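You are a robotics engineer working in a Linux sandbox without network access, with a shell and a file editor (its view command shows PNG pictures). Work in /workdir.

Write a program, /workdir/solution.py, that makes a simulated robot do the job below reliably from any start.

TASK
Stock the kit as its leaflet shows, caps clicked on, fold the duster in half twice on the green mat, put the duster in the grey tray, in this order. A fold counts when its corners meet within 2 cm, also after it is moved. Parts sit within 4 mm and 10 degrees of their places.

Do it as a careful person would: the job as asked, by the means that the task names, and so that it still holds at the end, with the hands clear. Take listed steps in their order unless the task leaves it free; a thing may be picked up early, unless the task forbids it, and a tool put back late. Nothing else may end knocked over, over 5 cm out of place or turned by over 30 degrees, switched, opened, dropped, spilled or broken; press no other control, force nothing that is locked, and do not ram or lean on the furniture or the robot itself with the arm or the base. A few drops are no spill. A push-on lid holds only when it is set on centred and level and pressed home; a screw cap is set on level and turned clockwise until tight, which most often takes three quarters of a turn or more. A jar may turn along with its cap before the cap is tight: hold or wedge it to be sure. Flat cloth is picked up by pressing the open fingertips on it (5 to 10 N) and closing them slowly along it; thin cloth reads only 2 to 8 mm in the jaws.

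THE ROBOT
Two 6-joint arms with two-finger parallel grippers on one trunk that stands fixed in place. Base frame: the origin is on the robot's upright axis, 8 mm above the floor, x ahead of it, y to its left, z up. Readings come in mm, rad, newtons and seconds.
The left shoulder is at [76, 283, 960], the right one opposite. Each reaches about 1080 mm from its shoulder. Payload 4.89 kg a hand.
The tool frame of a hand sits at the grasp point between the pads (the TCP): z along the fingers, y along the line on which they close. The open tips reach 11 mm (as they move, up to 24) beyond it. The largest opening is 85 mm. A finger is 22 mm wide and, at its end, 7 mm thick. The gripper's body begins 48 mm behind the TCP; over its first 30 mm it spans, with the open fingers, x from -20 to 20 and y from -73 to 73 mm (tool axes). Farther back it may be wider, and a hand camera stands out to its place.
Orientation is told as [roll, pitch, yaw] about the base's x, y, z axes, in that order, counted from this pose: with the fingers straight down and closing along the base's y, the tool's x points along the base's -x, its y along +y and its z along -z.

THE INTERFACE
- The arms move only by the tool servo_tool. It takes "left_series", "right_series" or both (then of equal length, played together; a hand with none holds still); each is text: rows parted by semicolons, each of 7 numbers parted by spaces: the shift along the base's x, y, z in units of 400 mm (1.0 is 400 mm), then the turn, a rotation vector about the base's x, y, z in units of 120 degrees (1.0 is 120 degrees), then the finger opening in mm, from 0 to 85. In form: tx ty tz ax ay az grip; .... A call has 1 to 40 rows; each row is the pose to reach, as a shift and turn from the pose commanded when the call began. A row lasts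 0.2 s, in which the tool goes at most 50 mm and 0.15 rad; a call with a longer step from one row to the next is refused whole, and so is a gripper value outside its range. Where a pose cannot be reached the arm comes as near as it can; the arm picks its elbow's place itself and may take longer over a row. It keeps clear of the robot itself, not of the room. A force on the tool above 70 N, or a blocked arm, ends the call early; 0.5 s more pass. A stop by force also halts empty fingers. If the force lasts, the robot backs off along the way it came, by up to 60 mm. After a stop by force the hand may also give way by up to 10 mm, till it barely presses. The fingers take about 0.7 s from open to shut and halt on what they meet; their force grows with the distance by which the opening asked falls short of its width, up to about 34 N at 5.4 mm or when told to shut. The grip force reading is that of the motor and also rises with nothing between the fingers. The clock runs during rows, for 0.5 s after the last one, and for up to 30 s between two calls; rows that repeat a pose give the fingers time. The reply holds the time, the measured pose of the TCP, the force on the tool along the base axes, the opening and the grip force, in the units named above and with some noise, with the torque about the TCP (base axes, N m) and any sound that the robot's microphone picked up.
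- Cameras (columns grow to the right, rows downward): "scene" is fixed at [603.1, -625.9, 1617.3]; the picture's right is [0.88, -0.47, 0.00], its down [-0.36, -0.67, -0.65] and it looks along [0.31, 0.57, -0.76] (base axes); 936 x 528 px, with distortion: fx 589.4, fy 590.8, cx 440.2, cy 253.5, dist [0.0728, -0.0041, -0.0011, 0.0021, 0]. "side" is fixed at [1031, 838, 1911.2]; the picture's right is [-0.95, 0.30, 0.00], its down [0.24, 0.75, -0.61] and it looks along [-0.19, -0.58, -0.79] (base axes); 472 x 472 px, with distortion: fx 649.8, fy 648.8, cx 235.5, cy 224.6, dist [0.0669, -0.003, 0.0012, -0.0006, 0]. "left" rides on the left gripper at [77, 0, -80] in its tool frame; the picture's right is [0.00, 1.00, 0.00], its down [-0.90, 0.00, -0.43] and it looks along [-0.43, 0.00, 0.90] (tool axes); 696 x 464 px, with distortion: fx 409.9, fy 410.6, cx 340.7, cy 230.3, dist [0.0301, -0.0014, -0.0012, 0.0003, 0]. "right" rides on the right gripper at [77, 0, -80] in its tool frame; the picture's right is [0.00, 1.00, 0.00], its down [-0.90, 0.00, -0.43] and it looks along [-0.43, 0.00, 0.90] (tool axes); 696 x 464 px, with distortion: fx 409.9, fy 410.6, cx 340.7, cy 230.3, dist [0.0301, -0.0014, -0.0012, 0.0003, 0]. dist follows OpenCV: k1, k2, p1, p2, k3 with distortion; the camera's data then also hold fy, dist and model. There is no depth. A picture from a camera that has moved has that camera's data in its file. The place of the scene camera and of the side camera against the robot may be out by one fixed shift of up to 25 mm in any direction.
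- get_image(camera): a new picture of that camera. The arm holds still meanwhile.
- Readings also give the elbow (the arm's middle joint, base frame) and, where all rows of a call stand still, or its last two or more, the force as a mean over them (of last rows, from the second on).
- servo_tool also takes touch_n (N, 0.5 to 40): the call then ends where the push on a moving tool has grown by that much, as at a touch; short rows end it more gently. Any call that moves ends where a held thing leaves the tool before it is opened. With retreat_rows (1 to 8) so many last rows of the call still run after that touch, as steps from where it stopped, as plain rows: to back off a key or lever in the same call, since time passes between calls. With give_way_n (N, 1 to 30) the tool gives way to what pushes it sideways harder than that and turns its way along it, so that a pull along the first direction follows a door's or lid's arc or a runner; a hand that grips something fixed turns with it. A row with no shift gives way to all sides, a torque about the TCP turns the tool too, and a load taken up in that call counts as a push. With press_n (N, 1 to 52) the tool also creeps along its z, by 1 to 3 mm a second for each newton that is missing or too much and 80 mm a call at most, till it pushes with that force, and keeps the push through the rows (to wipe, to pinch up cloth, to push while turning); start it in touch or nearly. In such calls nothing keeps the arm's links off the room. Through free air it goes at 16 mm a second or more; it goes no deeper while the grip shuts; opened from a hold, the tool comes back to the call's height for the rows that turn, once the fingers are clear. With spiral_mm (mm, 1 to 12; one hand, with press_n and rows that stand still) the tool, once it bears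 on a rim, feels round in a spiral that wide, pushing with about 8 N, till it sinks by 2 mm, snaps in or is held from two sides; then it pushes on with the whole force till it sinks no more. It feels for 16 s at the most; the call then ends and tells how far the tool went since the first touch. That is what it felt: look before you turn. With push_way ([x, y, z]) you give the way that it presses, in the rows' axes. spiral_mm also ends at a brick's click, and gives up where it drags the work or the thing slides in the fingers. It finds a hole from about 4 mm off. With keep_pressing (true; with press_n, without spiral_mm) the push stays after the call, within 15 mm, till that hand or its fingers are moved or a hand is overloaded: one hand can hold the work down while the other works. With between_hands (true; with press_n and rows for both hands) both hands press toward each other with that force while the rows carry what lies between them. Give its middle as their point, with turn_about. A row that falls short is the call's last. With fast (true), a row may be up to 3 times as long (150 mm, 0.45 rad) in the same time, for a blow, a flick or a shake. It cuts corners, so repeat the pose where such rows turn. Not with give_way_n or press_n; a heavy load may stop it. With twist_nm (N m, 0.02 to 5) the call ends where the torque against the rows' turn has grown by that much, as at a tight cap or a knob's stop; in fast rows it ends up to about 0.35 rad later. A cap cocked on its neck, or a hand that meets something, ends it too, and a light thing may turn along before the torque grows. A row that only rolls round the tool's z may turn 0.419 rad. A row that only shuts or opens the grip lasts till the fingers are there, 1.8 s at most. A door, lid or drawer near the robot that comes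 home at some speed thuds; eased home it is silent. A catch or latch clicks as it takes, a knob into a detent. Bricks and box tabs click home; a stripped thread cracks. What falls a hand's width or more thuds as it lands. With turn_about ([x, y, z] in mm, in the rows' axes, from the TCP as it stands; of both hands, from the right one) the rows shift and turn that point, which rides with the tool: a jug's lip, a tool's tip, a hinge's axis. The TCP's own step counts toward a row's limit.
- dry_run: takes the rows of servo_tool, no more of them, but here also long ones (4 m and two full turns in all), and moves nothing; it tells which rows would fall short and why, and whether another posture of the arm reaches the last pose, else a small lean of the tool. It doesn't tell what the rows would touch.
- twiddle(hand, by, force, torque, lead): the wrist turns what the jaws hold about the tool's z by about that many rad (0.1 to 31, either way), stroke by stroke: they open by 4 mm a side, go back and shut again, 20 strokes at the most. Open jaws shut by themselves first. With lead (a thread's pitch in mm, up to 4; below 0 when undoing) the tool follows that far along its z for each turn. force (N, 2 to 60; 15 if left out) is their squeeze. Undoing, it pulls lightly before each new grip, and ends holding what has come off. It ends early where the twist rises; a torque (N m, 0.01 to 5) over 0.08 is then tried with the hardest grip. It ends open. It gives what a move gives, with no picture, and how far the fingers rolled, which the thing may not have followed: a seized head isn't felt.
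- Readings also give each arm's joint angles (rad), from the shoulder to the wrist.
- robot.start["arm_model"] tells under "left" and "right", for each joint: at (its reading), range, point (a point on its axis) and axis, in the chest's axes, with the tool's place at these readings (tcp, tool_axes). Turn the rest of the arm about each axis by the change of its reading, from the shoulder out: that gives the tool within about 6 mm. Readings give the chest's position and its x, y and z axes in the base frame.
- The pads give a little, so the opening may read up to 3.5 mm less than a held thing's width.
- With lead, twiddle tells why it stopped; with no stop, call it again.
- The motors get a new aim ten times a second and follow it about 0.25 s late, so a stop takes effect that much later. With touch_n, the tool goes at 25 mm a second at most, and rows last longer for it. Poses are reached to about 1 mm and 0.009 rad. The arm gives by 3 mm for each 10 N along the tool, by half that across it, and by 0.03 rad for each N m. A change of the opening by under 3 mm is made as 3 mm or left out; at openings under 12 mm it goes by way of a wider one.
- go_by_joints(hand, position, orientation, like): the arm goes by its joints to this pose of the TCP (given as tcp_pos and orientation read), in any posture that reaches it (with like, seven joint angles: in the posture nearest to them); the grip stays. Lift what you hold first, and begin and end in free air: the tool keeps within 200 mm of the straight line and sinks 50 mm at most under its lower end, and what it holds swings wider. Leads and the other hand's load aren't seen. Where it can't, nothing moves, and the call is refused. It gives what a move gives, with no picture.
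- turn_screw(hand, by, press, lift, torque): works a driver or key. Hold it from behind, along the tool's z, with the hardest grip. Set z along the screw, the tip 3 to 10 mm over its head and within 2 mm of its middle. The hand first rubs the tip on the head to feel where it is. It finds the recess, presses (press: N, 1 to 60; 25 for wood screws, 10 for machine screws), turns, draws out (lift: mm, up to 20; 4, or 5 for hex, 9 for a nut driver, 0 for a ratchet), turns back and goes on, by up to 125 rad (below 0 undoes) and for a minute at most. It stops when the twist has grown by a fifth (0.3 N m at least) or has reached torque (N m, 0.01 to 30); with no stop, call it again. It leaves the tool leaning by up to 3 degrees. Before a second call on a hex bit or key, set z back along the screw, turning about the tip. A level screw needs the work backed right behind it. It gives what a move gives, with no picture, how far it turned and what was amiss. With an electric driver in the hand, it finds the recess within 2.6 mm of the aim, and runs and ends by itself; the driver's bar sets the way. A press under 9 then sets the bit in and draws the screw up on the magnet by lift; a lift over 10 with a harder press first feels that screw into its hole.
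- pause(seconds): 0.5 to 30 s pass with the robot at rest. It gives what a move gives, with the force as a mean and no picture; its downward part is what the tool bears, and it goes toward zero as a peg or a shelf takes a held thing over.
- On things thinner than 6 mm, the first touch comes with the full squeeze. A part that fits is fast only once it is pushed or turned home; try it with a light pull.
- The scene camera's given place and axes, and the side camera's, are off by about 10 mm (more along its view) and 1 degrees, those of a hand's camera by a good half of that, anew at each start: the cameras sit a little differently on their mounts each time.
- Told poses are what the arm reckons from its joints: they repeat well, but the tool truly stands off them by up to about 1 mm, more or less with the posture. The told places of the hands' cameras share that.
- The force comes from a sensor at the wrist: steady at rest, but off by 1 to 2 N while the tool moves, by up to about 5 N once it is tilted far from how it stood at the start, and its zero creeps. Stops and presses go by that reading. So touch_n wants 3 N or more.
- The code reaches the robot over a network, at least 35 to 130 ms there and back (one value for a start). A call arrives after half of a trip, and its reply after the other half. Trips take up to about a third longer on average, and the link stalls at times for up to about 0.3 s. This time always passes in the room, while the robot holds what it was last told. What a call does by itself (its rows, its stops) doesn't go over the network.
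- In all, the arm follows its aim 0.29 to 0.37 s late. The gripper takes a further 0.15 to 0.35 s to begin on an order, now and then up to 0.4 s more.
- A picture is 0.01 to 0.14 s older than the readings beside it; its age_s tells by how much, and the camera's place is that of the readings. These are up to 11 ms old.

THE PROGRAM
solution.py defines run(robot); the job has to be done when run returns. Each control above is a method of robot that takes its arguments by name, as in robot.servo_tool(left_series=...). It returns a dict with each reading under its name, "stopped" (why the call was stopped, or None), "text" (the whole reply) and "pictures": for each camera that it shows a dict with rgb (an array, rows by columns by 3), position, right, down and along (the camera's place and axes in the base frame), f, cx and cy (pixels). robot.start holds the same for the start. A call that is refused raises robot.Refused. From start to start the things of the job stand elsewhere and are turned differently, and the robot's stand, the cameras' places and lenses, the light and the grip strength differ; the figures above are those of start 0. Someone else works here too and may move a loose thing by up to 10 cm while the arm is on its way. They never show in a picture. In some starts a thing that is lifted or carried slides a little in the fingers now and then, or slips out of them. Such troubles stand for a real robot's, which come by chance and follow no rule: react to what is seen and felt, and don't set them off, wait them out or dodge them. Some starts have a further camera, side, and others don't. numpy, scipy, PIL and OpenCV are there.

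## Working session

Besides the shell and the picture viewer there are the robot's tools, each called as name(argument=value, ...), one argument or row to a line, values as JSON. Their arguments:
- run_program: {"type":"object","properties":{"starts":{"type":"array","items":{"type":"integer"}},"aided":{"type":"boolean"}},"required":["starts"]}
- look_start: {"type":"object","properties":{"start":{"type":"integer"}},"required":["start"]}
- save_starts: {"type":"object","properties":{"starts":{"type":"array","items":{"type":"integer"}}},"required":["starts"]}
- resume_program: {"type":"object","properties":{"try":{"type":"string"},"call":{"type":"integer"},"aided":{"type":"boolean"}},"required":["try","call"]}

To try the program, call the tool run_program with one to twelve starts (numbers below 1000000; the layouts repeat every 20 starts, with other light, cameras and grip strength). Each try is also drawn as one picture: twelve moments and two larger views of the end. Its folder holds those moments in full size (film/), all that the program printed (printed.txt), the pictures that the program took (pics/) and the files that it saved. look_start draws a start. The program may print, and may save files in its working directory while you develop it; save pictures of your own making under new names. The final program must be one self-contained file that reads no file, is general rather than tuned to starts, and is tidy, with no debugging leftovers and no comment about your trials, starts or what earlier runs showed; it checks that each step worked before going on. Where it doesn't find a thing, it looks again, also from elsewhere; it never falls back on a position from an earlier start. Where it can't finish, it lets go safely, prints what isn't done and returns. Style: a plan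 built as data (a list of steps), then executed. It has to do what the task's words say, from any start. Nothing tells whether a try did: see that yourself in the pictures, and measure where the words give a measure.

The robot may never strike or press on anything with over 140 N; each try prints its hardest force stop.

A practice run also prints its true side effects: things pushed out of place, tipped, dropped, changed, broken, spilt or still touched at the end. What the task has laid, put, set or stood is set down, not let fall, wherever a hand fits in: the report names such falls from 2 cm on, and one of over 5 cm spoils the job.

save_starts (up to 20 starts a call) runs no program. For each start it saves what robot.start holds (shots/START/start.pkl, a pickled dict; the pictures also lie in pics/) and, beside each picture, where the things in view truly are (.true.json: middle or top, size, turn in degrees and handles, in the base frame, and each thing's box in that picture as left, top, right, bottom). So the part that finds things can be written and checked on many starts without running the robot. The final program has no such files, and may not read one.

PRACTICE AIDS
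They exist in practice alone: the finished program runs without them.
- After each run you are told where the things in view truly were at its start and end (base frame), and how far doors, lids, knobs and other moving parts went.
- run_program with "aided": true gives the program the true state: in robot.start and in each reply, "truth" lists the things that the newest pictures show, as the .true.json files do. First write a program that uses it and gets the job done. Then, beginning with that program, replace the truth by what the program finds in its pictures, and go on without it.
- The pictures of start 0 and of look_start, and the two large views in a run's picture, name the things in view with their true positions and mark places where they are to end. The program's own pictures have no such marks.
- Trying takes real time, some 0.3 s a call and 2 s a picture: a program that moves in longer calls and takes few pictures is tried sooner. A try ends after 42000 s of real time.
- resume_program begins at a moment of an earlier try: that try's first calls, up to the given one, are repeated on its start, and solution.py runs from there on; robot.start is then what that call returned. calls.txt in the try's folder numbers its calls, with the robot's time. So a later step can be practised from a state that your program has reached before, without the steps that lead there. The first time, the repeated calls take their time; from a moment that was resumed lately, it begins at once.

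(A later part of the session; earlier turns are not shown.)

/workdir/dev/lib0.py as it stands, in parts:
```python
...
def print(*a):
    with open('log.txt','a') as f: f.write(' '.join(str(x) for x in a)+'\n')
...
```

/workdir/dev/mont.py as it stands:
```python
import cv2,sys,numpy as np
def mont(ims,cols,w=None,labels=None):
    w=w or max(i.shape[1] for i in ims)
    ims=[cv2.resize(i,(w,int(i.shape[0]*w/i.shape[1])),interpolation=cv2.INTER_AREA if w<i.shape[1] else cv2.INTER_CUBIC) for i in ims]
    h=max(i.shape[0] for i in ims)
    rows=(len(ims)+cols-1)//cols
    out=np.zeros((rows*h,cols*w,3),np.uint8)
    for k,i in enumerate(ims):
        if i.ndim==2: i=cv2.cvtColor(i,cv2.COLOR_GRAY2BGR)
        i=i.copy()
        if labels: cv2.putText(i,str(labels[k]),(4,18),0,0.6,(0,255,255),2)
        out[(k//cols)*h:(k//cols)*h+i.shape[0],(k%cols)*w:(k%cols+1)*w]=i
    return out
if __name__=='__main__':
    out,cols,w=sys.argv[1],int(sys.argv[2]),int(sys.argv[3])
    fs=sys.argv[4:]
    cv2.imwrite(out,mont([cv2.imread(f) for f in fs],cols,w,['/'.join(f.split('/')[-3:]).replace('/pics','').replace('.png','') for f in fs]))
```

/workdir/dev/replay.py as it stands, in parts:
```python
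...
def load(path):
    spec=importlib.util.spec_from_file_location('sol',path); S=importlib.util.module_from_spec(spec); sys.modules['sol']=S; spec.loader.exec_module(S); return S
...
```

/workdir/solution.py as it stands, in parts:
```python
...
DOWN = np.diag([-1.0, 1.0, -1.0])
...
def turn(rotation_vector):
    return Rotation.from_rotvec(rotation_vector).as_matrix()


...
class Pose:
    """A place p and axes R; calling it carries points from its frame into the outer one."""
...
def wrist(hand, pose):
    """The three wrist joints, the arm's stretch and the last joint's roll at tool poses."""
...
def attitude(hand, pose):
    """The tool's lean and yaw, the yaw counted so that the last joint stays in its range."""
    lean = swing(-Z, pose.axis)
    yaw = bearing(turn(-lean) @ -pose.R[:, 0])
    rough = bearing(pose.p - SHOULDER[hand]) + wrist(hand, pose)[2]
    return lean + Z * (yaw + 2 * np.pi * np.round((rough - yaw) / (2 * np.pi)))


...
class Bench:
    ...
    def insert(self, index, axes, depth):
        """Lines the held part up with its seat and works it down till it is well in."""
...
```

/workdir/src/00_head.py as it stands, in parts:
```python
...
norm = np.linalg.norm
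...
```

run_program(
  starts=[2,6,7,9,10,18],
  aided=true,
)

```text
start 2: the program ran to its end; ended at 436 s after 314 calls; force stops 0; side effects: none; picture: runs/022_start2/film.png
truly, at the start (base frame, mm): contact cleaner bottle middle [813.0, 485.0, 782.0], turned -166.0 degrees; screen cleaner bottle middle [927.0, 416.0, 782.0], turned 39.0 degrees; swab tube middle [887.0, 474.0, 782.0], turned 114.0 degrees; soft brush middle [786.0, 331.0, 800.0], turned -92.0 degrees; brass brush middle [846.0, 329.0, 800.0], turned -92.0 degrees; contact pen middle [906.0, 327.0, 797.0], turned -92.0 degrees; bottle cap middle [672.0, 409.0, 751.0], turned -81.0 degrees; bottle cap middle [752.0, 422.0, 751.0], turned -167.0 degrees; bottle cap middle [617.0, 511.0, 751.0], turned 50.0 degrees; pen cap middle [598.0, 316.0, 751.0], turned -172.0 degrees; duster middle [728.0, -177.0, 744.0], its own corners [[548.0, -30.0, 744.0], [573.0, -356.0, 743.0], [906.0, -318.0, 743.0], [881.0, -18.0, 743.0]], 96% lying open; green mat top [728.0, -202.0, 742.0], turned -94.0 degrees; grey tray top [687.0, 162.0, 746.0], turned -94.0 degrees; small microphone middle [624.0, 582.0, 757.0], turned -97.0 degrees; small microphone middle [736.0, 574.0, 757.0], turned -92.0 degrees; spare battery pack middle [616.0, 702.0, 785.0], turned -94.0 degrees
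truly, at the end (base frame, mm): contact cleaner bottle middle [842.0, 246.0, 790.0], turned 163.0 degrees; screen cleaner bottle middle [839.0, 200.0, 790.0], turned -39.0 degrees; swab tube middle [837.0, 158.0, 790.0], turned 13.0 degrees; soft brush middle [835.0, 123.0, 802.0], turned -170.0 degrees; brass brush middle [833.0, 91.0, 802.0], turned -161.0 degrees; contact pen middle [830.0, 56.0, 799.0], turned -170.0 degrees; bottle cap middle [842.0, 246.0, 827.0], turned -74.0 degrees; bottle cap middle [839.0, 200.0, 827.0], turned 121.0 degrees; bottle cap middle [837.0, 158.0, 827.0], turned -44.0 degrees; pen cap middle [598.0, 316.0, 751.0], turned -172.0 degrees; duster middle [728.0, -177.0, 744.0], its own corners [[548.0, -30.0, 744.0], [573.0, -356.0, 743.0], [906.0, -318.0, 743.0], [881.0, -18.0, 743.0]], 96% lying open; green mat top [728.0, -202.0, 742.0], turned -94.0 degrees; grey tray top [687.0, 162.0, 746.0], turned -94.0 degrees; brush holder middle [846.0, 329.0, 756.0], turned -92.0 degrees; small microphone middle [736.0, 574.0, 757.0], turned -92.0 degrees; cleaning kit middle [719.0, 159.0, 762.0], turned -94.0 degrees

start 6: the program ran to its end; ended at 575 s after 315 calls; force stops 0; side effects: clean cap2 is still touched; picture: runs/022_start6/film.png
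truly, at the start (base frame, mm): contact cleaner bottle middle [641.0, 326.0, 765.0], turned -43.0 degrees; screen cleaner bottle middle [755.0, 289.0, 765.0], turned -76.0 degrees; swab tube middle [749.0, 376.0, 765.0], turned -179.0 degrees; soft brush middle [843.0, 299.0, 783.0], turned -73.0 degrees; brass brush middle [901.0, 317.0, 783.0], turned -73.0 degrees; contact pen middle [958.0, 334.0, 780.0], turned -73.0 degrees; bottle cap middle [829.0, 400.0, 734.0], turned 137.0 degrees; bottle cap middle [662.0, 379.0, 734.0], turned -166.0 degrees; bottle cap middle [656.0, 260.0, 734.0], turned -113.0 degrees; pen cap middle [926.0, 440.0, 734.0], turned -152.0 degrees; duster middle [834.0, -237.0, 727.0], its own corners [[635.0, -114.0, 727.0], [703.0, -435.0, 726.0], [1028.0, -353.0, 727.0], [964.0, -59.0, 726.0]], 96% lying open; green mat top [831.0, -250.0, 726.0], turned -87.0 degrees; grey tray top [747.0, 106.0, 729.0], turned -87.0 degrees; small microphone middle [636.0, 516.0, 740.0], turned -90.0 degrees; cleaning kit middle [779.0, 108.0, 745.0], turned -87.0 degrees; small microphone middle [748.0, 522.0, 740.0], turned -85.0 degrees
truly, at the end (base frame, mm): contact cleaner bottle middle [892.0, 208.0, 773.0], turned -55.0 degrees; screen cleaner bottle middle [895.0, 163.0, 773.0], turned -139.0 degrees; swab tube middle [731.0, 372.0, 765.0], turned 175.0 degrees; soft brush middle [843.0, 299.0, 783.0], turned -73.0 degrees; brass brush middle [901.0, 317.0, 783.0], turned -73.0 degrees; contact pen middle [958.0, 334.0, 780.0], turned -73.0 degrees; bottle cap middle [892.0, 208.0, 810.0], turned 101.0 degrees; bottle cap middle [895.0, 163.0, 810.0], turned 135.0 degrees; bottle cap middle [656.0, 260.0, 759.0], turned -113.0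 degrees; pen cap middle [926.0, 440.0, 734.0], turned -152.0 degrees; duster middle [834.0, -237.0, 727.0], its own corners [[635.0, -114.0, 727.0], [703.0, -435.0, 726.0], [1028.0, -353.0, 727.0], [964.0, -59.0, 726.0]], 96% lying open; green mat top [831.0, -250.0, 726.0], turned -87.0 degrees; grey tray top [747.0, 107.0, 729.0], turned -87.0 degrees; cleaning kit middle [779.0, 108.0, 745.0], turned -87.0 degrees; brush holder middle [901.0, 317.0, 739.0], turned -73.0 degrees; small microphone middle [636.0, 516.0, 740.0], turned -90.0 degrees

start 7: the program ran to its end; ended at 471 s after 312 calls; force stops 0; side effects: clean pen cap is still touched; picture: runs/022_start7/film.png
truly, at the start (base frame, mm): contact cleaner bottle middle [881.0, 311.0, 767.0], turned -180.0 degrees; screen cleaner bottle middle [1075.0, 396.0, 767.0], turned -48.0 degrees; swab tube middle [990.0, 336.0, 767.0], turned 138.0 degrees; soft brush middle [903.0, 250.0, 785.0], turned -99.0 degrees; brass brush middle [962.0, 240.0, 785.0], turned -99.0 degrees; contact pen middle [1022.0, 231.0, 782.0], turned -99.0 degrees; bottle cap middle [828.0, 321.0, 736.0], turned 55.0 degrees; bottle cap middle [921.0, 358.0, 736.0], turned -125.0 degrees; bottle cap middle [748.0, 385.0, 736.0], turned -56.0 degrees; pen cap middle [1055.0, 290.0, 736.0], turned -59.0 degrees; duster middle [803.0, -273.0, 730.0], its own corners [[634.0, -113.0, 729.0], [635.0, -441.0, 729.0], [971.0, -427.0, 729.0], [967.0, -126.0, 729.0]], 97% lying open; green mat top [801.0, -260.0, 728.0], turned -99.0 degrees; grey tray top [795.0, 106.0, 731.0], turned -99.0 degrees; small microphone middle [774.0, 530.0, 742.0], turned -102.0 degrees
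truly, at the end (base frame, mm): contact cleaner bottle middle [958.0, 175.0, 775.0], turned 140.0 degrees; screen cleaner bottle middle [951.0, 129.0, 775.0], turned 1.0 degrees; swab tube middle [945.0, 88.0, 775.0], turned 63.0 degrees; soft brush middle [938.0, 55.0, 787.0], turned -178.0 degrees; brass brush middle [934.0, 23.0, 787.0], turned -57.0 degrees; contact pen middle [929.0, -12.0, 784.0], turned -75.0 degrees; bottle cap middle [958.0, 175.0, 812.0], turned 37.0 degrees; bottle cap middle [951.0, 129.0, 812.0], turned 130.0 degrees; bottle cap middle [945.0, 88.0, 812.0], turned -155.0 degrees; pen cap middle [767.0, 111.0, 764.0], turned -179.0 degrees; duster middle [803.0, -273.0, 730.0], its own corners [[634.0, -113.0, 729.0], [635.0, -441.0, 729.0], [971.0, -427.0, 729.0], [967.0, -126.0, 729.0]], 97% lying open; green mat top [801.0, -260.0, 728.0], turned -99.0 degrees; grey tray top [795.0, 106.0, 731.0], turned -99.0 degrees; cleaning kit middle [827.0, 101.0, 747.0], turned -99.0 degrees; brush holder middle [962.0, 240.0, 741.0], turned -99.0 degrees; small microphone middle [774.0, 530.0, 742.0], turned -102.0 degrees

start 9: the program ran to its end; ended at 431 s after 297 calls; force stops 0; side effects: none; picture: runs/022_start9/film.png
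truly, at the start (base frame, mm): contact cleaner bottle middle [551.0, 515.0, 783.0], turned -86.0 degrees; screen cleaner bottle middle [501.0, 499.0, 783.0], turned 10.0 degrees; swab tube middle [519.0, 392.0, 783.0], turned -78.0 degrees; soft brush middle [656.0, 417.0, 801.0], turned -82.0 degrees; brass brush middle [716.0, 425.0, 801.0], turned -82.0 degrees; contact pen middle [775.0, 434.0, 798.0], turned -82.0 degrees; bottle cap middle [563.0, 398.0, 752.0], turned 105.0 degrees; bottle cap middle [408.0, 427.0, 752.0], turned -106.0 degrees; bottle cap middle [701.0, 535.0, 752.0], turned 58.0 degrees; pen cap middle [391.0, 488.0, 752.0], turned 22.0 degrees; duster middle [684.0, -113.0, 745.0], its own corners [[473.0, -15.0, 745.0], [578.0, -325.0, 744.0], [891.0, -205.0, 744.0], [792.0, 80.0, 744.0]], 96% lying open; green mat top [690.0, -104.0, 743.0], turned -83.0 degrees; grey tray top [583.0, 246.0, 747.0], turned -83.0 degrees; small microphone middle [445.0, 648.0, 757.0], turned -86.0 degrees; small microphone middle [556.0, 661.0, 757.0], turned -81.0 degrees; spare battery pack middle [468.0, 771.0, 786.0], turned -83.0 degrees
truly, at the end (base frame, mm): contact cleaner bottle middle [720.0, 358.0, 791.0], turned -142.0 degrees; screen cleaner bottle middle [726.0, 311.0, 791.0], turned -81.0 degrees; swab tube middle [731.0, 270.0, 791.0], turned -169.0 degrees; soft brush middle [736.0, 235.0, 803.0], turned -164.0 degrees; brass brush middle [739.0, 203.0, 803.0], turned -154.0 degrees; contact pen middle [743.0, 168.0, 800.0], turned -166.0 degrees; bottle cap middle [726.0, 311.0, 828.0], turned -32.0 degrees; bottle cap middle [731.0, 270.0, 828.0], turned 171.0 degrees; bottle cap middle [720.0, 358.0, 828.0], turned 78.0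 degrees; pen cap middle [391.0, 488.0, 752.0], turned 22.0 degrees; duster middle [684.0, -113.0, 745.0], its own corners [[473.0, -15.0, 745.0], [578.0, -325.0, 744.0], [891.0, -205.0, 744.0], [792.0, 80.0, 744.0]], 96% lying open; green mat top [690.0, -104.0, 743.0], turned -83.0 degrees; grey tray top [583.0, 246.0, 747.0], turned -83.0 degrees; brush holder middle [716.0, 425.0, 757.0], turned -82.0 degrees; cleaning kit middle [615.0, 250.0, 763.0], turned -83.0 degrees; small microphone middle [556.0, 661.0, 757.0], turned -81.0 degrees

start 10: the program ran to its end; ended at 427 s after 272 calls; force stops 0; side effects: none; picture: runs/022_start10/film.png
truly, at the start (base frame, mm): contact cleaner bottle middle [713.0, 219.0, 785.0], turned 66.0 degrees; screen cleaner bottle middle [917.0, 216.0, 785.0], turned -80.0 degrees; swab tube middle [872.0, 149.0, 785.0], turned -129.0 degrees; soft brush middle [765.0, 110.0, 803.0], turned -106.0 degrees; brass brush middle [823.0, 93.0, 803.0], turned -106.0 degrees; contact pen middle [880.0, 76.0, 800.0], turned -106.0 degrees; bottle cap middle [650.0, 214.0, 754.0], turned 172.0 degrees; bottle cap middle [638.0, 115.0, 754.0], turned -44.0 degrees; bottle cap middle [586.0, 118.0, 754.0], turned -67.0 degrees; pen cap middle [565.0, -3.0, 754.0], turned 73.0 degrees; duster middle [700.0, -451.0, 747.0], its own corners [[545.0, -277.0, 747.0], [518.0, -603.0, 746.0], [853.0, -618.0, 746.0], [876.0, -317.0, 746.0]], 96% lying open; green mat top [695.0, -442.0, 745.0], turned -102.0 degrees; grey tray top [708.0, -77.0, 749.0], turned -102.0 degrees; cleaning kit middle [739.0, -84.0, 765.0], turned -102.0 degrees; small microphone middle [708.0, 348.0, 760.0], turned -105.0 degrees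; brush holder middle [823.0, 93.0, 759.0], turned -106.0 degrees
truly, at the end (base frame, mm): contact cleaner bottle middle [879.0, -16.0, 793.0], turned 51.0 degrees; screen cleaner bottle middle [870.0, -62.0, 793.0], turned -160.0 degrees; swab tube middle [860.0, -102.0, 793.0], turned -147.0 degrees; soft brush middle [852.0, -136.0, 805.0], turned 176.0 degrees; brass brush middle [845.0, -166.0, 805.0], turned -70.0 degrees; contact pen middle [835.0, -201.0, 802.0], turned -87.0 degrees; bottle cap middle [870.0, -62.0, 830.0], turned 106.0 degrees; bottle cap middle [879.0, -16.0, 830.0], turned -110.0 degrees; bottle cap middle [860.0, -102.0, 830.0], turned -126.0 degrees; pen cap middle [835.0, -201.0, 843.0], turned -139.0 degrees; duster middle [700.0, -451.0, 747.0], its own corners [[545.0, -277.0, 747.0], [518.0, -603.0, 746.0], [853.0, -618.0, 746.0], [876.0, -317.0, 746.0]], 96% lying open; green mat top [695.0, -442.0, 745.0], turned -102.0 degrees; grey tray top [712.0, -74.0, 749.0], turned -103.0 degrees; cleaning kit middle [743.0, -81.0, 765.0], turned -103.0 degrees; cleaning kit leaflet middle [1099.0, -158.0, 878.0], turned -102.0 degrees; brush holder middle [823.0, 93.0, 759.0], turned -106.0 degrees

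start 18: the program ran to its end; ended at 587 s after 333 calls; force stops 0; side effects: none; picture: runs/022_start18/film.png
truly, at the start (base frame, mm): contact cleaner bottle middle [480.0, 579.0, 784.0], turned 156.0 degrees; screen cleaner bottle middle [450.0, 515.0, 784.0], turned 2.0 degrees; swab tube middle [609.0, 621.0, 784.0], turned -115.0 degrees; soft brush middle [535.0, 520.0, 802.0], turned -93.0 degrees; brass brush middle [595.0, 517.0, 802.0], turned -93.0 degrees; contact pen middle [655.0, 514.0, 799.0], turned -93.0 degrees; bottle cap middle [356.0, 443.0, 753.0], turned 29.0 degrees; bottle cap middle [484.0, 643.0, 753.0], turned -59.0 degrees; bottle cap middle [719.0, 586.0, 753.0], turned 130.0 degrees; pen cap middle [746.0, 483.0, 753.0], turned 56.0 degrees; duster middle [649.0, -11.0, 746.0], its own corners [[436.0, 83.0, 746.0], [546.0, -225.0, 745.0], [858.0, -100.0, 745.0], [755.0, 183.0, 745.0]], 96% lying open; green mat top [645.0, -25.0, 744.0], turned -81.0 degrees; grey tray top [522.0, 319.0, 748.0], turned -81.0 degrees; brush holder middle [595.0, 517.0, 758.0], turned -93.0 degrees; small microphone middle [475.0, 732.0, 759.0], turned -79.0 degrees; small microphone middle [586.0, 751.0, 759.0], turned -77.0 degrees
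truly, at the end (base frame, mm): contact cleaner bottle middle [654.0, 436.0, 792.0], turned 175.0 degrees; screen cleaner bottle middle [662.0, 391.0, 792.0], turned 55.0 degrees; swab tube middle [669.0, 350.0, 792.0], turned 144.0 degrees; soft brush middle [674.0, 316.0, 804.0], turned 171.0 degrees; brass brush middle [680.0, 284.0, 804.0], turned -171.0 degrees; contact pen middle [686.0, 250.0, 801.0], turned 179.0 degrees; bottle cap middle [669.0, 350.0, 829.0], turned -38.0 degrees; bottle cap middle [654.0, 436.0, 829.0], turned -69.0 degrees; bottle cap middle [662.0, 391.0, 829.0], turned 178.0 degrees; pen cap middle [686.0, 250.0, 842.0], turned -133.0 degrees; duster middle [649.0, -11.0, 746.0], its own corners [[436.0, 83.0, 746.0], [546.0, -225.0, 745.0], [858.0, -100.0, 745.0], [755.0, 183.0, 745.0]], 96% lying open; green mat top [645.0, -25.0, 744.0], turned -81.0 degrees; grey tray top [522.0, 319.0, 748.0], turned -81.0 degrees; cleaning kit middle [553.0, 325.0, 764.0], turned -81.0 degrees; cleaning kit leaflet middle [899.0, 416.0, 876.0], turned -80.0 degrees; brush holder middle [595.0, 517.0, 758.0], turned -93.0 degrees
```

```bash
cd /workdir && for d in runs/022_start*; do echo == $d; grep -vE '^  track|^ take|^  lower|^   press|snap' $d/log.txt | cut -c1-220; done
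```

```text
== runs/022_start10
cal left [707.49 -77.25 744.63] [ 0.03 -1.74 -0.75 10.81  4.07  7.71] [1.15 1.09 1.1 ] [-0.51 -0.25 -0.37] -0.2
survey 31 10 
     ! 70 the left tool went since the first touch: [6.6, -2.8, -0.3]
  bore 241 0.75 [-1.  -2.7 -1.1] tilt 90/91 yaw 73.0/-108
     ! 261 the left tool went since the first touch: [3.4, -2.3, -8.5]
     ! 261 stopped in row 6 (left hand): it sank and bears again, or is held from two sides; the commanded pose is now th
DONE
== runs/022_start18
cal left [522.52 318.58 743.36] [-0.65 -2.05  0.08 -6.08  8.1  -0.57] [1.14 1.1  1.1 ] [ 0.52 -0.42 -0.64] 0.6
survey 31 10 
     ! 85 the left tool went since the first touch: [0.1, 0.7, -0.6]
     ! 96 the left tool went since the first touch: [-0.1, 1.1, -0.1]
     ! 105 the left tool went since the first touch: [0.0, 0.9, -0.4]
SETBACK 105 the swab tube does not go into its place t=205.9 p=[669.2, 350.6, 842.8] F=[-1.9, 0.1, 5.8] w=23.1 gf=19.4 ['the left tool went since the first touch: [0.0, 0.9, -0.4]']
survey 132 8 
     ! 149 the left tool went since the first touch: [1.0, -6.7, -31.8]
     ! 149 stopped in row 6 (left hand): it sank and bears again, or is held from two sides; the commanded pose is now th
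     ! 171 the left tool went since the first touch: [-0.5, 0.0, -9.1]
     ! 171 stopped in row 6 (left hand): it sank and bears again, or is held from two sides; the commanded pose is now th
     ! 197 the left tool went since the first touch: [0.5, 0.8, -7.5]
     ! 197 stopped in row 6 (left hand): it sank and bears again, or is held from two sides; the commanded pose is now th
  bore 291 0.38 [ 1.  -0.4 -0.2] tilt 90/89 yaw 56.0/56
  bore 305 0.43 [ 2.6 -0.1  0.1] tilt 90/91 yaw 90.0/-0
     ! 322 the left tool went since the first touch: [-2.8, 0.0, -8.5]
     ! 322 stopped in row 6 (left hand): it sank and bears again, or is held from two sides; the commanded pose is now th
DONE
== runs/022_start2
cal left [686.45 161.1  741.94] [-1.9  -6.54  3.36  9.32  1.82 -5.17] [1.09 1.01 1.01] [-0.55 -0.9  -0.06] 0.3
survey 31 10 
     ! 49 the left tool went since the first touch: [2.2, -1.8, -30.4]
     ! 49 stopped in row 6 (left hand): it sank and bears again, or is held from two sides; the commanded pose is now th
     ! 90 the left tool went since the first touch: [0.0, -5.1, -31.7]
     ! 90 stopped in row 6 (left hand): it sank and bears again, or is held from two sides; the commanded pose is now th
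     ! 115 the left tool went since the first touch: [0.6, 0.0, -8.6]
     ! 115 stopped in row 6 (left hand): it sank and bears again, or is held from two sides; the commanded pose is now th
     ! 143 the left tool went since the first touch: [0.1, -0.1, -8.3]
     ! 143 stopped in row 6 (left hand): it sank and bears again, or is held from two sides; the commanded pose is now th
  bore 248 0.81 [ 2.4 -0.1  0.1] tilt 90/92 yaw -172.0/8
SETBACK 248 there is no way to grasp the pen cap t=363.7 p=[562.4, 292.3, 864.0] F=[0.4, 0.9, 0.0] w=22.0 gf=0.0 
survey 268 1 
  bore 271 0.81 [2.2 0.  0.1] tilt 90/91 yaw -172.0/8
SETBACK 271 there is no way to grasp the pen cap t=389.7 p=[562.0, 292.0, 863.8] F=[0.2, 1.9, 0.4] w=85.1 gf=0.0 
survey 291 1 
  bore 294 0.8 [ 2.1 -0.2  0.2] tilt 90/92 yaw -172.0/8
SETBACK 294 there is no way to grasp the pen cap t=415.4 p=[562.0, 292.7, 864.4] F=[-0.5, 1.5, 0.1] w=85.1 gf=0.1 
survey 314 1 
DONE
== runs/022_start6
cal left [746.51 106.06 724.24] [ 4.    4.29 -0.75  5.03  8.08 -3.49] [1.23 1.21 1.26] [-0.49  0.06 -0.76] 0.1
survey 31 10 
     ! 87 the left tool went since the first touch: [0.6, 0.6, -1.2]
     ! 96 the left tool went since the first touch: [-1.3, -4.3, -0.8]
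     ! 105 the left tool went since the first touch: [-0.9, -3.8, -0.9]
SETBACK 105 the swab tube does not go into its place t=197.5 p=[895.1, 117.1, 824.0] F=[3.1, -0.4, 6.2] w=24.0 gf=16.8 ['the left tool went since the first touch: [-0.9, -3.8, -0.9]']
survey 130 8 
     ! 147 the left tool went since the first touch: [1.0, -3.8, -1.7]
     ! 156 the left tool went since the first touch: [-2.0, -3.6, -0.5]
     ! 164 the left tool went since the first touch: [-2.0, -3.6, -0.5]
SETBACK 164 the swab tube does not go into its place t=322.8 p=[894.4, 118.3, 825.1] F=[4.2, -2.3, 7.0] w=23.5 gf=16.8 ['the left tool went since the first touch: [-2.0, -3.6, -0.5]']
survey 192 8 
     ! 211 the left tool went since the first touch: [-2.5, 0.9, -0.7]
     ! 222 the left tool went since the first touch: [-2.3, -3.5, -0.5]
     ! 231 the left tool went since the first touch: [-2.7, -0.9, -0.1]
SETBACK 231 the swab tube does not go into its place t=456.1 p=[892.4, 120.9, 825.3] F=[5.7, -3.7, 8.3] w=23.5 gf=16.0 ['the left tool went since the first touch: [-2.7, -0.9, -0.1]']
survey 259 8 
FAIL Traceback (most recent call last):
  File "solution.py", line 1159, in run
    try: (b.cap if kind in CAP_SEAT else b.stock)(kind,i); break
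         ~~~~~~~~~~~~~~~~~~~~~~~~~~~~~~~~~~~~~~~~^^^^^^^^
  File "solution.py", line 1080, in cap
    self.insert(index, self.fetch(kind, index), self.stacks[index][0].length - CAP_SEAT[kind])
                                                ~~~~~~~~~~~~~~~~~~^^^
IndexError: list index out of range

== runs/022_start7
cal left [794.68 106.44 726.11] [ 4.94  4.54  4.24  4.04  8.32 -2.55] [1.09 1.06 1.12] [-0.32  0.44 -0.89] -0.2
survey 31 10 
     ! 48 the left tool went since the first touch: [1.4, -1.0, -31.2]
     ! 48 stopped in row 6 (left hand): it sank and bears again, or is held from two sides; the commanded pose is now th
     ! 92 the left tool went since the first touch: [0.9, 1.2, -14.5]
     ! 92 stopped in row 6 (left hand): it sank and bears again, or is held from two sides; the commanded pose is now th
     ! 103 the left tool went since the first touch: [1.2, -1.8, -6.2]
     ! 103 stopped in row 6 (left hand): it sank and bears again, or is held from two sides; the commanded pose is now th
     ! 154 the left tool went since the first touch: [0.4, 0.1, -8.5]
     ! 154 stopped in row 6 (left hand): it sank and bears again, or is held from two sides; the commanded pose is now th
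SETBACK 170 the bottle cap is not in the jaws t=269.6 p=[744.7, 385.2, 754.0] F=[-0.7, -0.2, -0.7] w=16.0 gf=0.1 
survey 190 5 
  bore 283 0.29 [ 1.9 -2.6 -1.5] tilt 90/89 yaw -59.0/-59
  bore 300 0.72 [ 0.2 -2.8 -1.1] tilt 90/91 yaw -179.0/-89
FAIL o_tool(**series, **options)
                 ~~~~~~~~~~~~~~~~~~~~~^^^^^^^^^^^^^^^^^^^^^
  File "solution.py", line 1121, in call
    G['n']+=1; r=getattr(s.robot,name)(**kw); s.note(name,kw,r); return r
                 ~~~~~~~~~~~~~~~~~~~~~^^^^^^
           ~~~~~~~~~~~~^^
Refused: row 6 steps farther than a row can; nothing moved

== runs/022_start9
cal left [582.23 246.53 741.92] [ 2.18  5.13 -0.2   0.16  4.69  1.7 ] [1.07 0.97 0.97] [-0.77  0.53 -1.08] -0.4
survey 31 10 
     ! 47 the left tool went since the first touch: [1.6, -0.2, -30.6]
     ! 47 stopped in row 6 (left hand): it sank and bears again, or is held from two sides; the commanded pose is now th
     ! 91 the left tool went since the first touch: [0.2, -3.2, -31.8]
     ! 91 stopped in row 6 (left hand): it sank and bears again, or is held from two sides; the commanded pose is now th
     ! 140 the left tool went since the first touch: [0.4, -1.0, -8.5]
     ! 140 stopped in row 6 (left hand): it sank and bears again, or is held from two sides; the commanded pose is now th
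SETBACK 235 the left hand was held up: None t=361.8 p=[393.7, 434.9, 874.8] F=[0.0, -0.2, 0.6] w=21.6 gf=0.0 
survey 255 1 
SETBACK 256 the left hand was held up: None t=385.2 p=[384.0, 465.4, 884.5] F=[0.2, 0.2, 0.8] w=85.2 gf=0.1 
survey 276 1 
SETBACK 277 the left hand was held up: None t=410.5 p=[385.1, 465.0, 885.7] F=[-0.3, 0.0, 0.3] w=85.2 gf=0.1 
survey 297 1 
DONE
```

```bash
cd /workdir && for s in 6 18 2 9 7; do echo == $s; grep -A7 -m1 'take.*swab' runs/022_start$s/log.txt | cut -c1-170; done; grep -B12 -A3 'SETBACK 170' runs/022_start7/log.txt | cut -c1-170; python3 dev/replay.py 22:6:77,81 22:18:74,80 22:7:170 | cut -c1-200
```

```text
== 6
 take 76 swab tube price 0.9 lean 0.09 0.09 [ 3.1  0.  -1.2] tilt 0/0 24.0 17.0
  track 79 2 [0.67 0.85 0.94 0.96 0.3  0.  ] [-0.49  1.15 -0.76] -0.2  held [ 0.  -3.5 -0.5] tilt 0/0
  lower 85 31.8 [ 0.7 -3.4 -1. ] tilt 1/0
   press 86 None 11 t=126.9 p=[895.6, 121.3, 827.0] F=[0.8, -0.1, 0.4] w=24.0 gf=16.9 ['stopped in r
     ! 87 the left tool went since the first touch: [0.6, 0.6, -1.2]
   press 87 9 None t=144.3 p=[896.0, 121.7, 825.9] F=[-1.9, -1.1, 8.9] w=24.0 gf=18.1 ['the left to
  track 90 2 [0.73 0.74 0.91 0.96 0.   0.  ] [-0.33  0.97 -0.76] -0.2  held [ 0.3 -2.9 -1.8] tilt 7/0 yaw 91.0/-98
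  lower 94 29.8 [ 0.2 -3.3 -2. ] tilt 7/1 yaw 91.0/-122
== 18
 take 77 swab tube price 0.7 lean 0.0 0.0 [ 6.   3.3 -0.1] tilt 1/0 24.1 20.7
  track 80 2 [0.37 0.22 0.96 1.   0.4  0.  ] [ 0.38 -0.54 -0.64] 0.6  held [ 1.6 -6.8 -0.4] tilt 1/0
  lower 83 31.8 [ 2.4 -6.9 -0.8] tilt 0/0
   press 84 None 11 t=131.7 p=[669.4, 349.0, 844.8] F=[0.4, -0.2, 0.6] w=24.1 gf=20.7 ['stopped in r
     ! 85 the left tool went since the first touch: [0.1, 0.7, -0.6]
   press 85 9 None t=149.1 p=[669.3, 349.7, 844.1] F=[-2.2, 0.1, 8.1] w=23.8 gf=20.8 ['the left too
  track 88 2 [0.37 0.22 0.94 1.   0.23 0.  ] [ 0.26 -0.77 -0.64] 0.7  held [ 2.3 -6.4 -0.6] tilt 5/0
  lower 94 30.8 [ 2.1 -6.8 -0.8] tilt 5/0
== 2
 take 81 swab tube price 0.7 lean 0.0 0.0 [5.8 0.7 0.1] tilt 0/0 23.1 17.2
  track 84 2 [0.73 0.61 0.95 0.97 1.   0.  ] [-0.46 -0.57 -0.06] 0.1  held [-0.1 -6.7 -1. ] tilt 0/0
  lower 88 31.9 [-0.2 -6.7 -0.2] tilt 0/0
   press 89 None 11 t=135.9 p=[836.8, 157.1, 843.9] F=[-0.3, -0.5, 1.6] w=23.1 gf=16.9 ['stopped in 
     ! 90 the left tool went since the first touch: [0.0, -5.1, -31.7]
     ! 90 stopped in row 6 (left hand): it sank and bears again, or is held from two sides; the commanded pose is now th
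   press 90 9 None t=145.8 p=[836.7, 151.6, 812.0] F=[-0.7, 0.7, 0.7] w=23.1 gf=17.2 ['the left too
  track 95 2 [0.29 0.56 0.73 0.59 0.68 0.69] [-0.62 -0.24 -0.06] 0.4 [-0.5 -0.7 -0.1] tilt 0/0 
== 9
 take 80 swab tube price 0.7 lean 0.0 0.0 [ 4.1  0.5 -1.2] tilt 0/0 24.0 25.8
  track 83 2 [0.   0.8  0.96 0.94 0.   0.  ] [-1.05  0.91 -1.08] -0.6  held [ 0.5 -4.5 -1.3] tilt 1/1
  lower 89 32.0 [ 0.3 -4.5 -1.1] tilt 0/0
   press 90 None 11 t=138.6 p=[731.3, 269.5, 844.2] F=[0.0, -0.2, 1.7] w=24.0 gf=26.0 ['stopped in r
     ! 91 the left tool went since the first touch: [0.2, -3.2, -31.8]
     ! 91 stopped in row 6 (left hand): it sank and bears again, or is held from two sides; the commanded pose is now th
   press 91 9 None t=144.5 p=[731.1, 266.4, 812.3] F=[0.3, -0.3, 1.2] w=24.0 gf=25.8 ['the left too
  track 96 2 [0.2  0.54 0.77 0.62 0.98 0.83] [-1.39 -0.3  -1.08] 0.1 [-1.3  0.2 -1.1] tilt 0/0 
== 7
 take 81 swab tube price 3.2 lean 0.26 0.26 [ 5.2 -0.6 -0.8] tilt 0/0 23.2 20.2
  track 84 2 [0.1  0.6  0.9  0.95 0.   0.  ] [-0.71 -1.88 -0.89] 0.5  held [ 1.3 -5.4 -1.3] tilt 0/0
  lower 90 31.8 [ 1.6 -5.7 -1.1] tilt 1/0
   press 91 None 11 t=140.3 p=[942.9, 90.8, 829.4] F=[-0.5, 0.8, 0.3] w=23.2 gf=20.2 ['stopped in ro
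     ! 92 the left tool went since the first touch: [0.9, 1.2, -14.5]
     ! 92 stopped in row 6 (left hand): it sank and bears again, or is held from two sides; the commanded pose is now th
   press 92 9 None t=152.4 p=[943.8, 91.9, 814.8] F=[0.4, 0.7, -0.3] w=23.2 gf=20.0 ['the left tool
  track 95 2 [0.07 0.6  0.97 0.75 0.   0.  ] [-0.52 -2.08 -0.89] 0.6  held [ 2.  -5.1 -2.8] tilt 10/0 yaw 63.0/45
     ! 134 heard: snap
   press 134 None 24 t=215.1 p=[964.3, 174.4, 846.5] F=[-0.2, -0.6, 3.1] w=0.0 gf=30.8 ['heard: snap'
 take 144 bottle cap price 2.3 lean 0.26 0.26 [ 0.8  0.1 -1.9] tilt 3/0 21.2 20.2
  track 147 1 [0.12 0.64 0.51 0.86 1.   0.  ] [-0.83 -1.21 -0.89] 0.3 [-0.3  0.6 -0.9] tilt 0/0 held [ 1.1 -0.9 -1.8] tilt 3/1
  lower 152 10.6 [ 0.8 -0.9 -1.3] tilt 1/0
   press 153 None 11 t=242.4 p=[949.5, 132.5, 839.0] F=[0.3, 1.0, 0.0] w=21.2 gf=23.8 ['stopped in ro
     ! 154 the left tool went since the first touch: [0.4, 0.1, -8.5]
     ! 154 stopped in row 6 (left hand): it sank and bears again, or is held from two sides; the commanded pose is now th
   press 154 9 None t=245.5 p=[949.5, 132.2, 830.5] F=[-0.6, 0.9, 1.1] w=21.2 gf=23.1 ['the left too
  track 159 1 [0.15 1.   0.32 0.42 0.56 0.74] [ 0.94  0.7  -0.89] -1.1 [ 1.  -1.3 -2.9] tilt 0/0 
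     ! 164 heard: snap
   press 164 None 24 t=258.5 p=[956.0, 126.5, 846.9] F=[-0.6, 0.6, 2.8] w=0.0 gf=31.2 ['heard: snap',
SETBACK 170 the bottle cap is not in the jaws t=269.6 p=[744.7, 385.2, 754.0] F=[-0.7, -0.2, -0.7] w=16.0 gf=0.1 
survey 190 5 
 take 199 bottle cap price 2.9 lean 0.35 0.35 [ 1.6 -0.3 -1.8] tilt 0/0 21.6 23.8
  track 202 2 [0.87 0.25 0.71 0.65 0.74 0.65] [ 0.44  1.74 -0.89] -0.7 [-0.7 -0.5 -0.9] tilt 0/0 held [-0.2 -1.4 -0.9] tilt 0/0
71 (array([ 2.62, -0.86, -0.  ,  0.  , -0.  ,  0.  ]), array([0.74]))
79 (array([-0.15,  0.09, -0.34]), array([0.67, 0.85, 0.94, 0.96, 0.3 , 0.  ]))
  track 79 2 [0.67 0.85 0.94 0.96 0.3  0.  ] [-0.49  1.15 -0.76] -0.2  held [ 0.  -3.5 -0.5] tilt 0/0
end 80
74 (array([4.74, 1.51, 0.  , 0.  , 0.  , 0.  ]), array([0.57]))
80 (array([-0.4 ,  0.84, -5.94]), array([0.37, 0.22, 0.96, 1.  , 0.4 , 0.  ]))
  track 80 2 [0.37 0.22 0.96 1.   0.4  0.  ] [ 0.38 -0.54 -0.64] 0.6  held [ 1.6 -6.8 -0.4] tilt 1/0
end 81
168 (array([ 1.37, -1.18, -0.  ,  0.  , -0.  ,  0.  ]), array([1.]))
end 169
```

View /tmp/m.png

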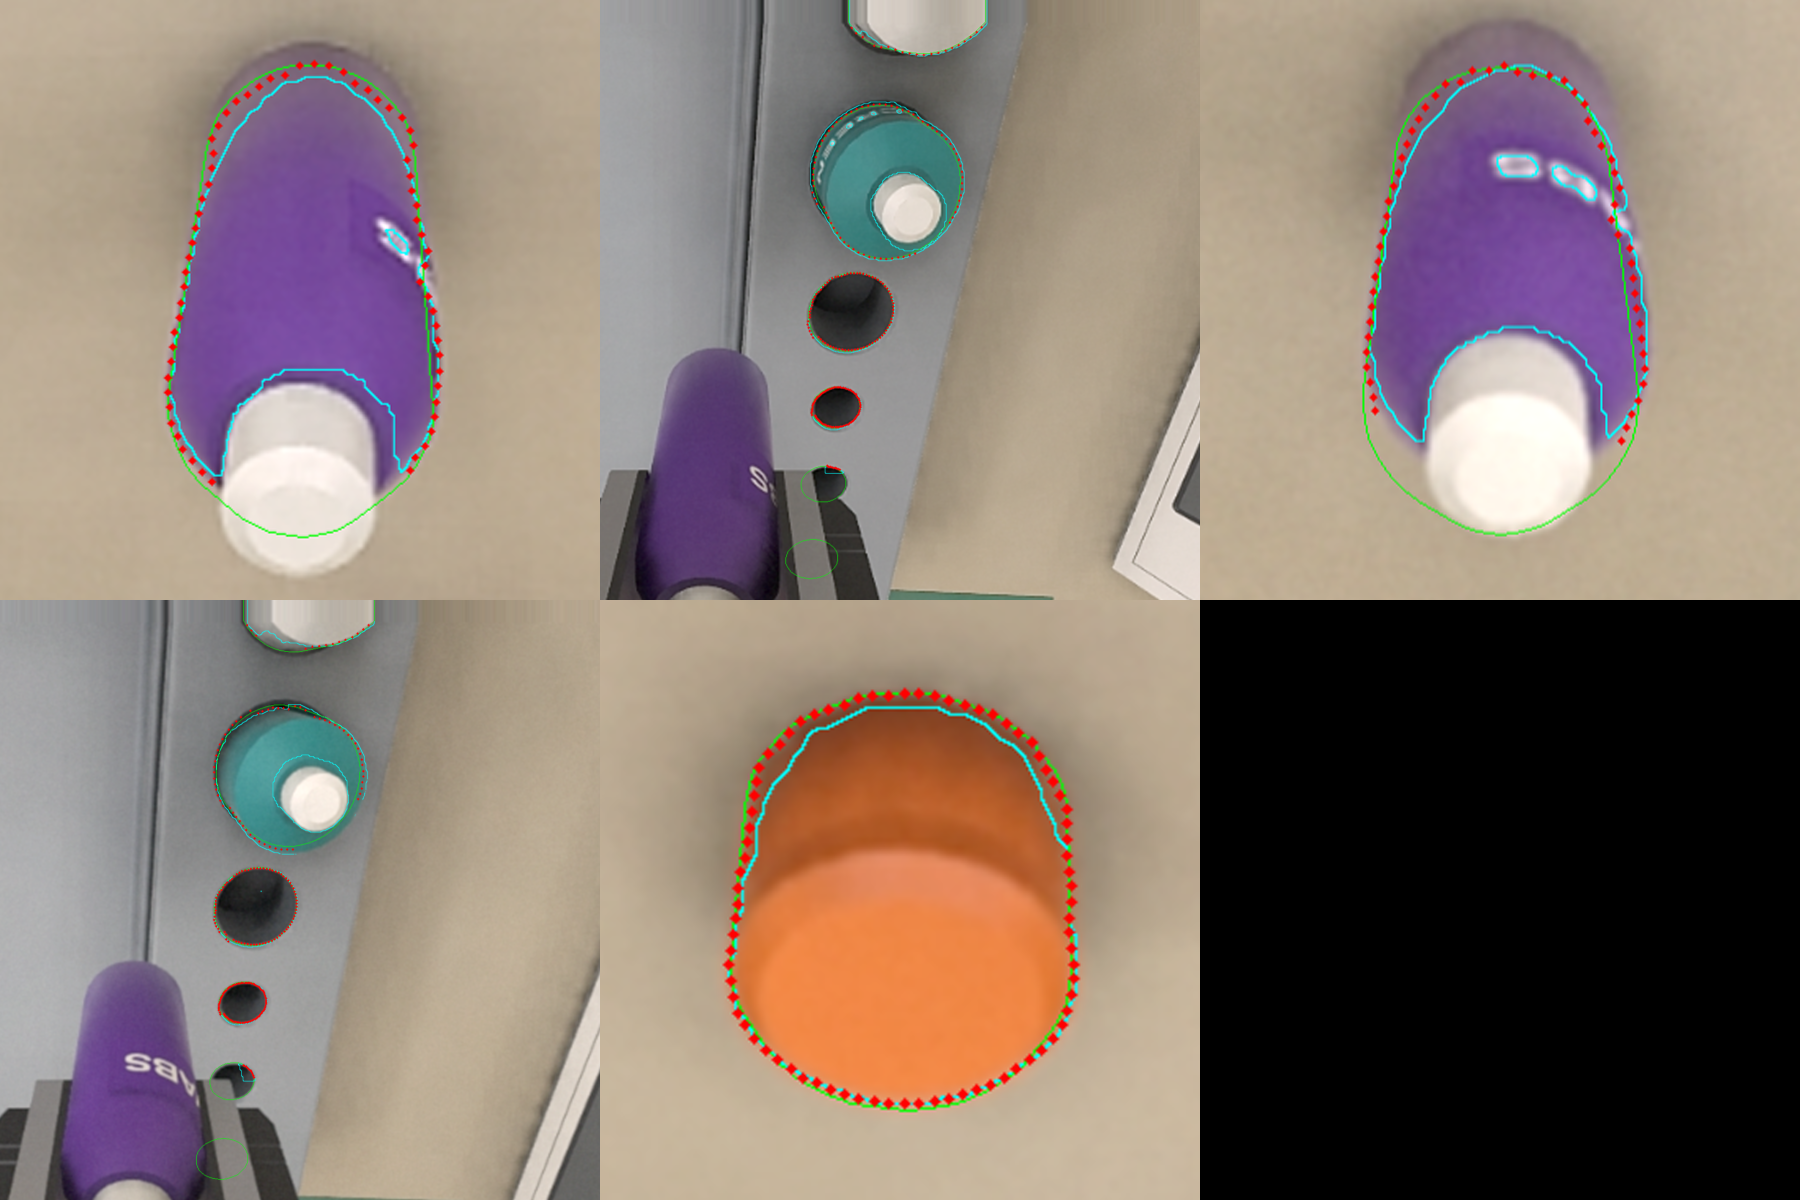

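```bash
cd /workdir && cat > dev/slips.py <<'EOF'
import sys,glob,pickle,numpy as np
from scipy.spatial.transform import Rotation as R
np.set_printoptions(precision=1,suppress=True)
N=('contact cleaner bottle','screen cleaner bottle','swab tube','soft brush','brass brush','contact pen','bottle cap','pen cap')
for d in sum((sorted(glob.glob(f'/workdir/runs/{a}_start*')) for a in sys.argv[1:]),[]):
    rec=pickle.load(open(d+'/rec.pkl','rb')); last=None; prev={}
    for n,(name,kw,r) in enumerate(rec):
        if 'left_tcp_pos' not in r or not r.get('truth'): continue
        p=np.array(r['left_tcp_pos']); A=R.from_euler('xyz',r['left_orientation']).as_matrix()@np.diag([-1.,1,-1])
        T=[t for t in r['truth'] if t['name'] in N]
        holding=r['left_gripper_force']>5 and r['left_gripper_width']>8
        cur=None
        if holding and T:
            t=min(T,key=lambda t:np.linalg.norm(t['centre']-p-20*A[:,2])); cur=(t['name'],(t['centre']-p)@A,t['tilt'])
            if last and last[0]==cur[0] and np.linalg.norm(cur[1]-last[1])>1.9: print(d[-11:],n,'slid',cur[0],cur[1]-last[1],'tilt',last[2],cur[2],'down=',-A[2],[k for k in kw if 'series' not in k])
        last=cur
EOF
python3 dev/slips.py 020 021 022; python3 - <<'EOF'
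import pickle
r=pickle.load(open('/workdir/runs/022_start7/rec.pkl','rb'))
for n in (166,167,168,169,170,171,190):
    x=r[n][2]; print(n,r[n][0],x.get('time_s'),x.get('left_tcp_pos'),x.get('stopped'),[t['centre'] for t in x['truth'] if t['name']=='bottle cap' and t['centre'][2]<760])
EOF
```

```text
020_start13 70 slid screen cleaner bottle [-0.1  0.3 -2. ] tilt 0 7 down= [ 0.6 -0.   0.8] ['spiral_mm', 'press_n', 'push_way']
/020_start3 154 slid bottle cap [ 0.4  0.2 -3.1] tilt 1 1 down= [-0. -0.  1.] []
022_start10 61 slid screen cleaner bottle [0.5 0.1 4.1] tilt 0 1 down= [ 0.3 -0.   1. ] []
/022_start7 61 slid screen cleaner bottle [1.5 0.3 2.5] tilt 0 0 down= [ 0.5 -0.   0.9] []
166 servo_tool 263.4 [717.0, 383.3, 825.7] None [[748.0, 385.0, 736.0]]
167 pause 264.5 [717.1, 383.2, 825.4] None [[748.0, 385.0, 736.0]]
168 get_image None None None [[748.0, 385.0, 736.0]]
169 servo_tool 268.3 [744.6, 385.2, 754.2] None [[776.0, 427.0, 736.0]]
170 servo_tool 269.6 [744.7, 385.2, 754.0] None [[776.0, 427.0, 736.0]]
171 get_image None None None [[776.0, 427.0, 736.0]]
190 get_image None None None [[776.0, 427.0, 736.0]]
```

```bash
cd /workdir && python3 - <<'EOF'
import pickle,sys; sys.path.insert(0,'/workdir')
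from solution import *
r=pickle.load(open('/workdir/runs/022_start9/rec.pkl','rb'))
def P(x): return Pose(np.array(x['left_tcp_pos']),Rotation.from_euler('xyz',x['left_orientation']).as_matrix()@DOWN)
for n in (235,256,277):
    x=r[n][2]; k=n-1
    while 'left_tcp_pos' not in r[k][2]: k-=1
    a=P(r[k][2]); row=np.array(r[n][1]['left_series'].split(';')[-1].split(),float); g=Pose(a.p+row[:3]*400,turn(row[3:6]*np.radians(120))@a.R)
    print(n,x['left_joint angles'],x['left_elbow'],[l for l in x['text'].split('\n') if not l.startswith(('left','right','chest','time'))]); print(' got',P(x).p,attitude('left',P(x)),wrist('left',P(x))[0].ravel(),wrist('left',P(x))[1:]); print(' want',g.p,attitude('left',g),wrist('left',g)[0].ravel(),wrist('left',g)[1:])
print([j['range'] for j in r[0][2]['arm_model']['left']['joints']] if 'joints' in r[0][2]['arm_model']['left'] else r[0][2]['arm_model']['left'])
import glob
print(sorted(round(float(wrist('left',P(x[2]))[1])) for d in glob.glob('runs/022*') for x in pickle.load(open(d+'/rec.pkl','rb')) if 'left_tcp_pos' in x[2])[:30])
EOF
```

```text
235 [-0.456, -0.284, 0.0, 2.78, 2.915, 1.573, -0.384] [-44.0, 361.0, 1368.0] []
 got [393.7 434.9 874.8] [ 0.19 -0.38  0.07] [ 169.67  469.37 1054.8   221.81  353.57 1054.8   305.03  391.03 1095.66] (np.float64(153.1434150527984), np.float64(-0.35510540416432496))
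 want [358.91 467.88 864.69] [ 0.2  -0.41  0.21] [ 112.05  462.52 1038.12  192.39  364.16 1038.12  262.16  421.15 1081.53] (np.float64(103.05049352873144), np.float64(-0.44766056342280625))
256 [-0.646, -0.422, 0.0, 2.779, 2.74, 1.468, -0.447] [-75.1, 310.2, 1347.8] []
 got [384.  465.4 884.5] [ 0.15 -0.37  0.18] [ 148.4   481.95 1070.08  221.29  377.95 1070.08  297.14  431.12 1107.76] (np.float64(154.17712622226557), np.float64(-0.4155567758159233))
 want [358.77 467.96 864.78] [ 0.2  -0.41  0.21] [ 111.74  462.45 1038.26  192.29  364.26 1038.26  261.95  421.41 1081.63] (np.float64(102.97106005476509), np.float64(-0.449459124472954))
277 [-0.637, -0.417, 0.0, 2.768, 2.731, 1.477, -0.447] [-74.1, 312.1, 1348.8] []
 got [385.1 465.  885.7] [ 0.15 -0.36  0.17] [ 151.66  482.76 1072.38  223.41  377.98 1072.38  300.    430.42 1109.59] (np.float64(158.0137832035578), np.float64(-0.4130730032934024))
 want [358.73 467.74 864.84] [ 0.2  -0.41  0.21] [ 111.77  462.37 1038.3   192.2   364.09 1038.3   261.93  421.15 1081.68] (np.float64(102.981382281972), np.float64(-0.44887514716474936))
{'at': [-0.59062, -0.09128, 0.0, 2.05827, 1.96646, 1.57324, -0.59324], 'range': [[-2.96706, 2.96706], [-1.65806, 1.95477], [0.0, 0.0], [0.03491, 2.86234], [-1.15192, 4.76475], [-2.96706, 2.96706], [-3.05433, 3.05433]], 'point': [[60.0, 420.0, 0.0], [136.9, 305.4, 0.0], [136.9, 305.4, 0.0], [31.7, 392.6, 423.2], [332.1, 594.0, 272.0], [402.8, 488.5, 272.0], [485.7, 544.4, 171.9]], 'axis': [[0.0, 0.0, -1.0], [-0.5569, 0.8306, 0.0], [0.0, 0.0, 0.0], [-0.5569, 0.8306, 0.0], [0.5569, -0.8306, 0.0], [0.8306, 0.5569, -0.0005], [0.0018, -0.0017, 1.0]], 'slides': [False, False, False, False, False, False, False], 'tcp': [485.5, 544.7, 29.9], 'tool_axes': [[-1.0, 0.0025, 0.0018], [0.0025, 1.0, 0.0017], [-0.0018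, 0.0017, -1.0]]}
[153, 154, 158, 168, 173, 175, 179, 179, 179, 180, 180, 188, 210, 210, 217, 217, 229, 231, 231, 231, 231, 238, 256, 257, 298, 298, 306, 324, 324, 324]
```

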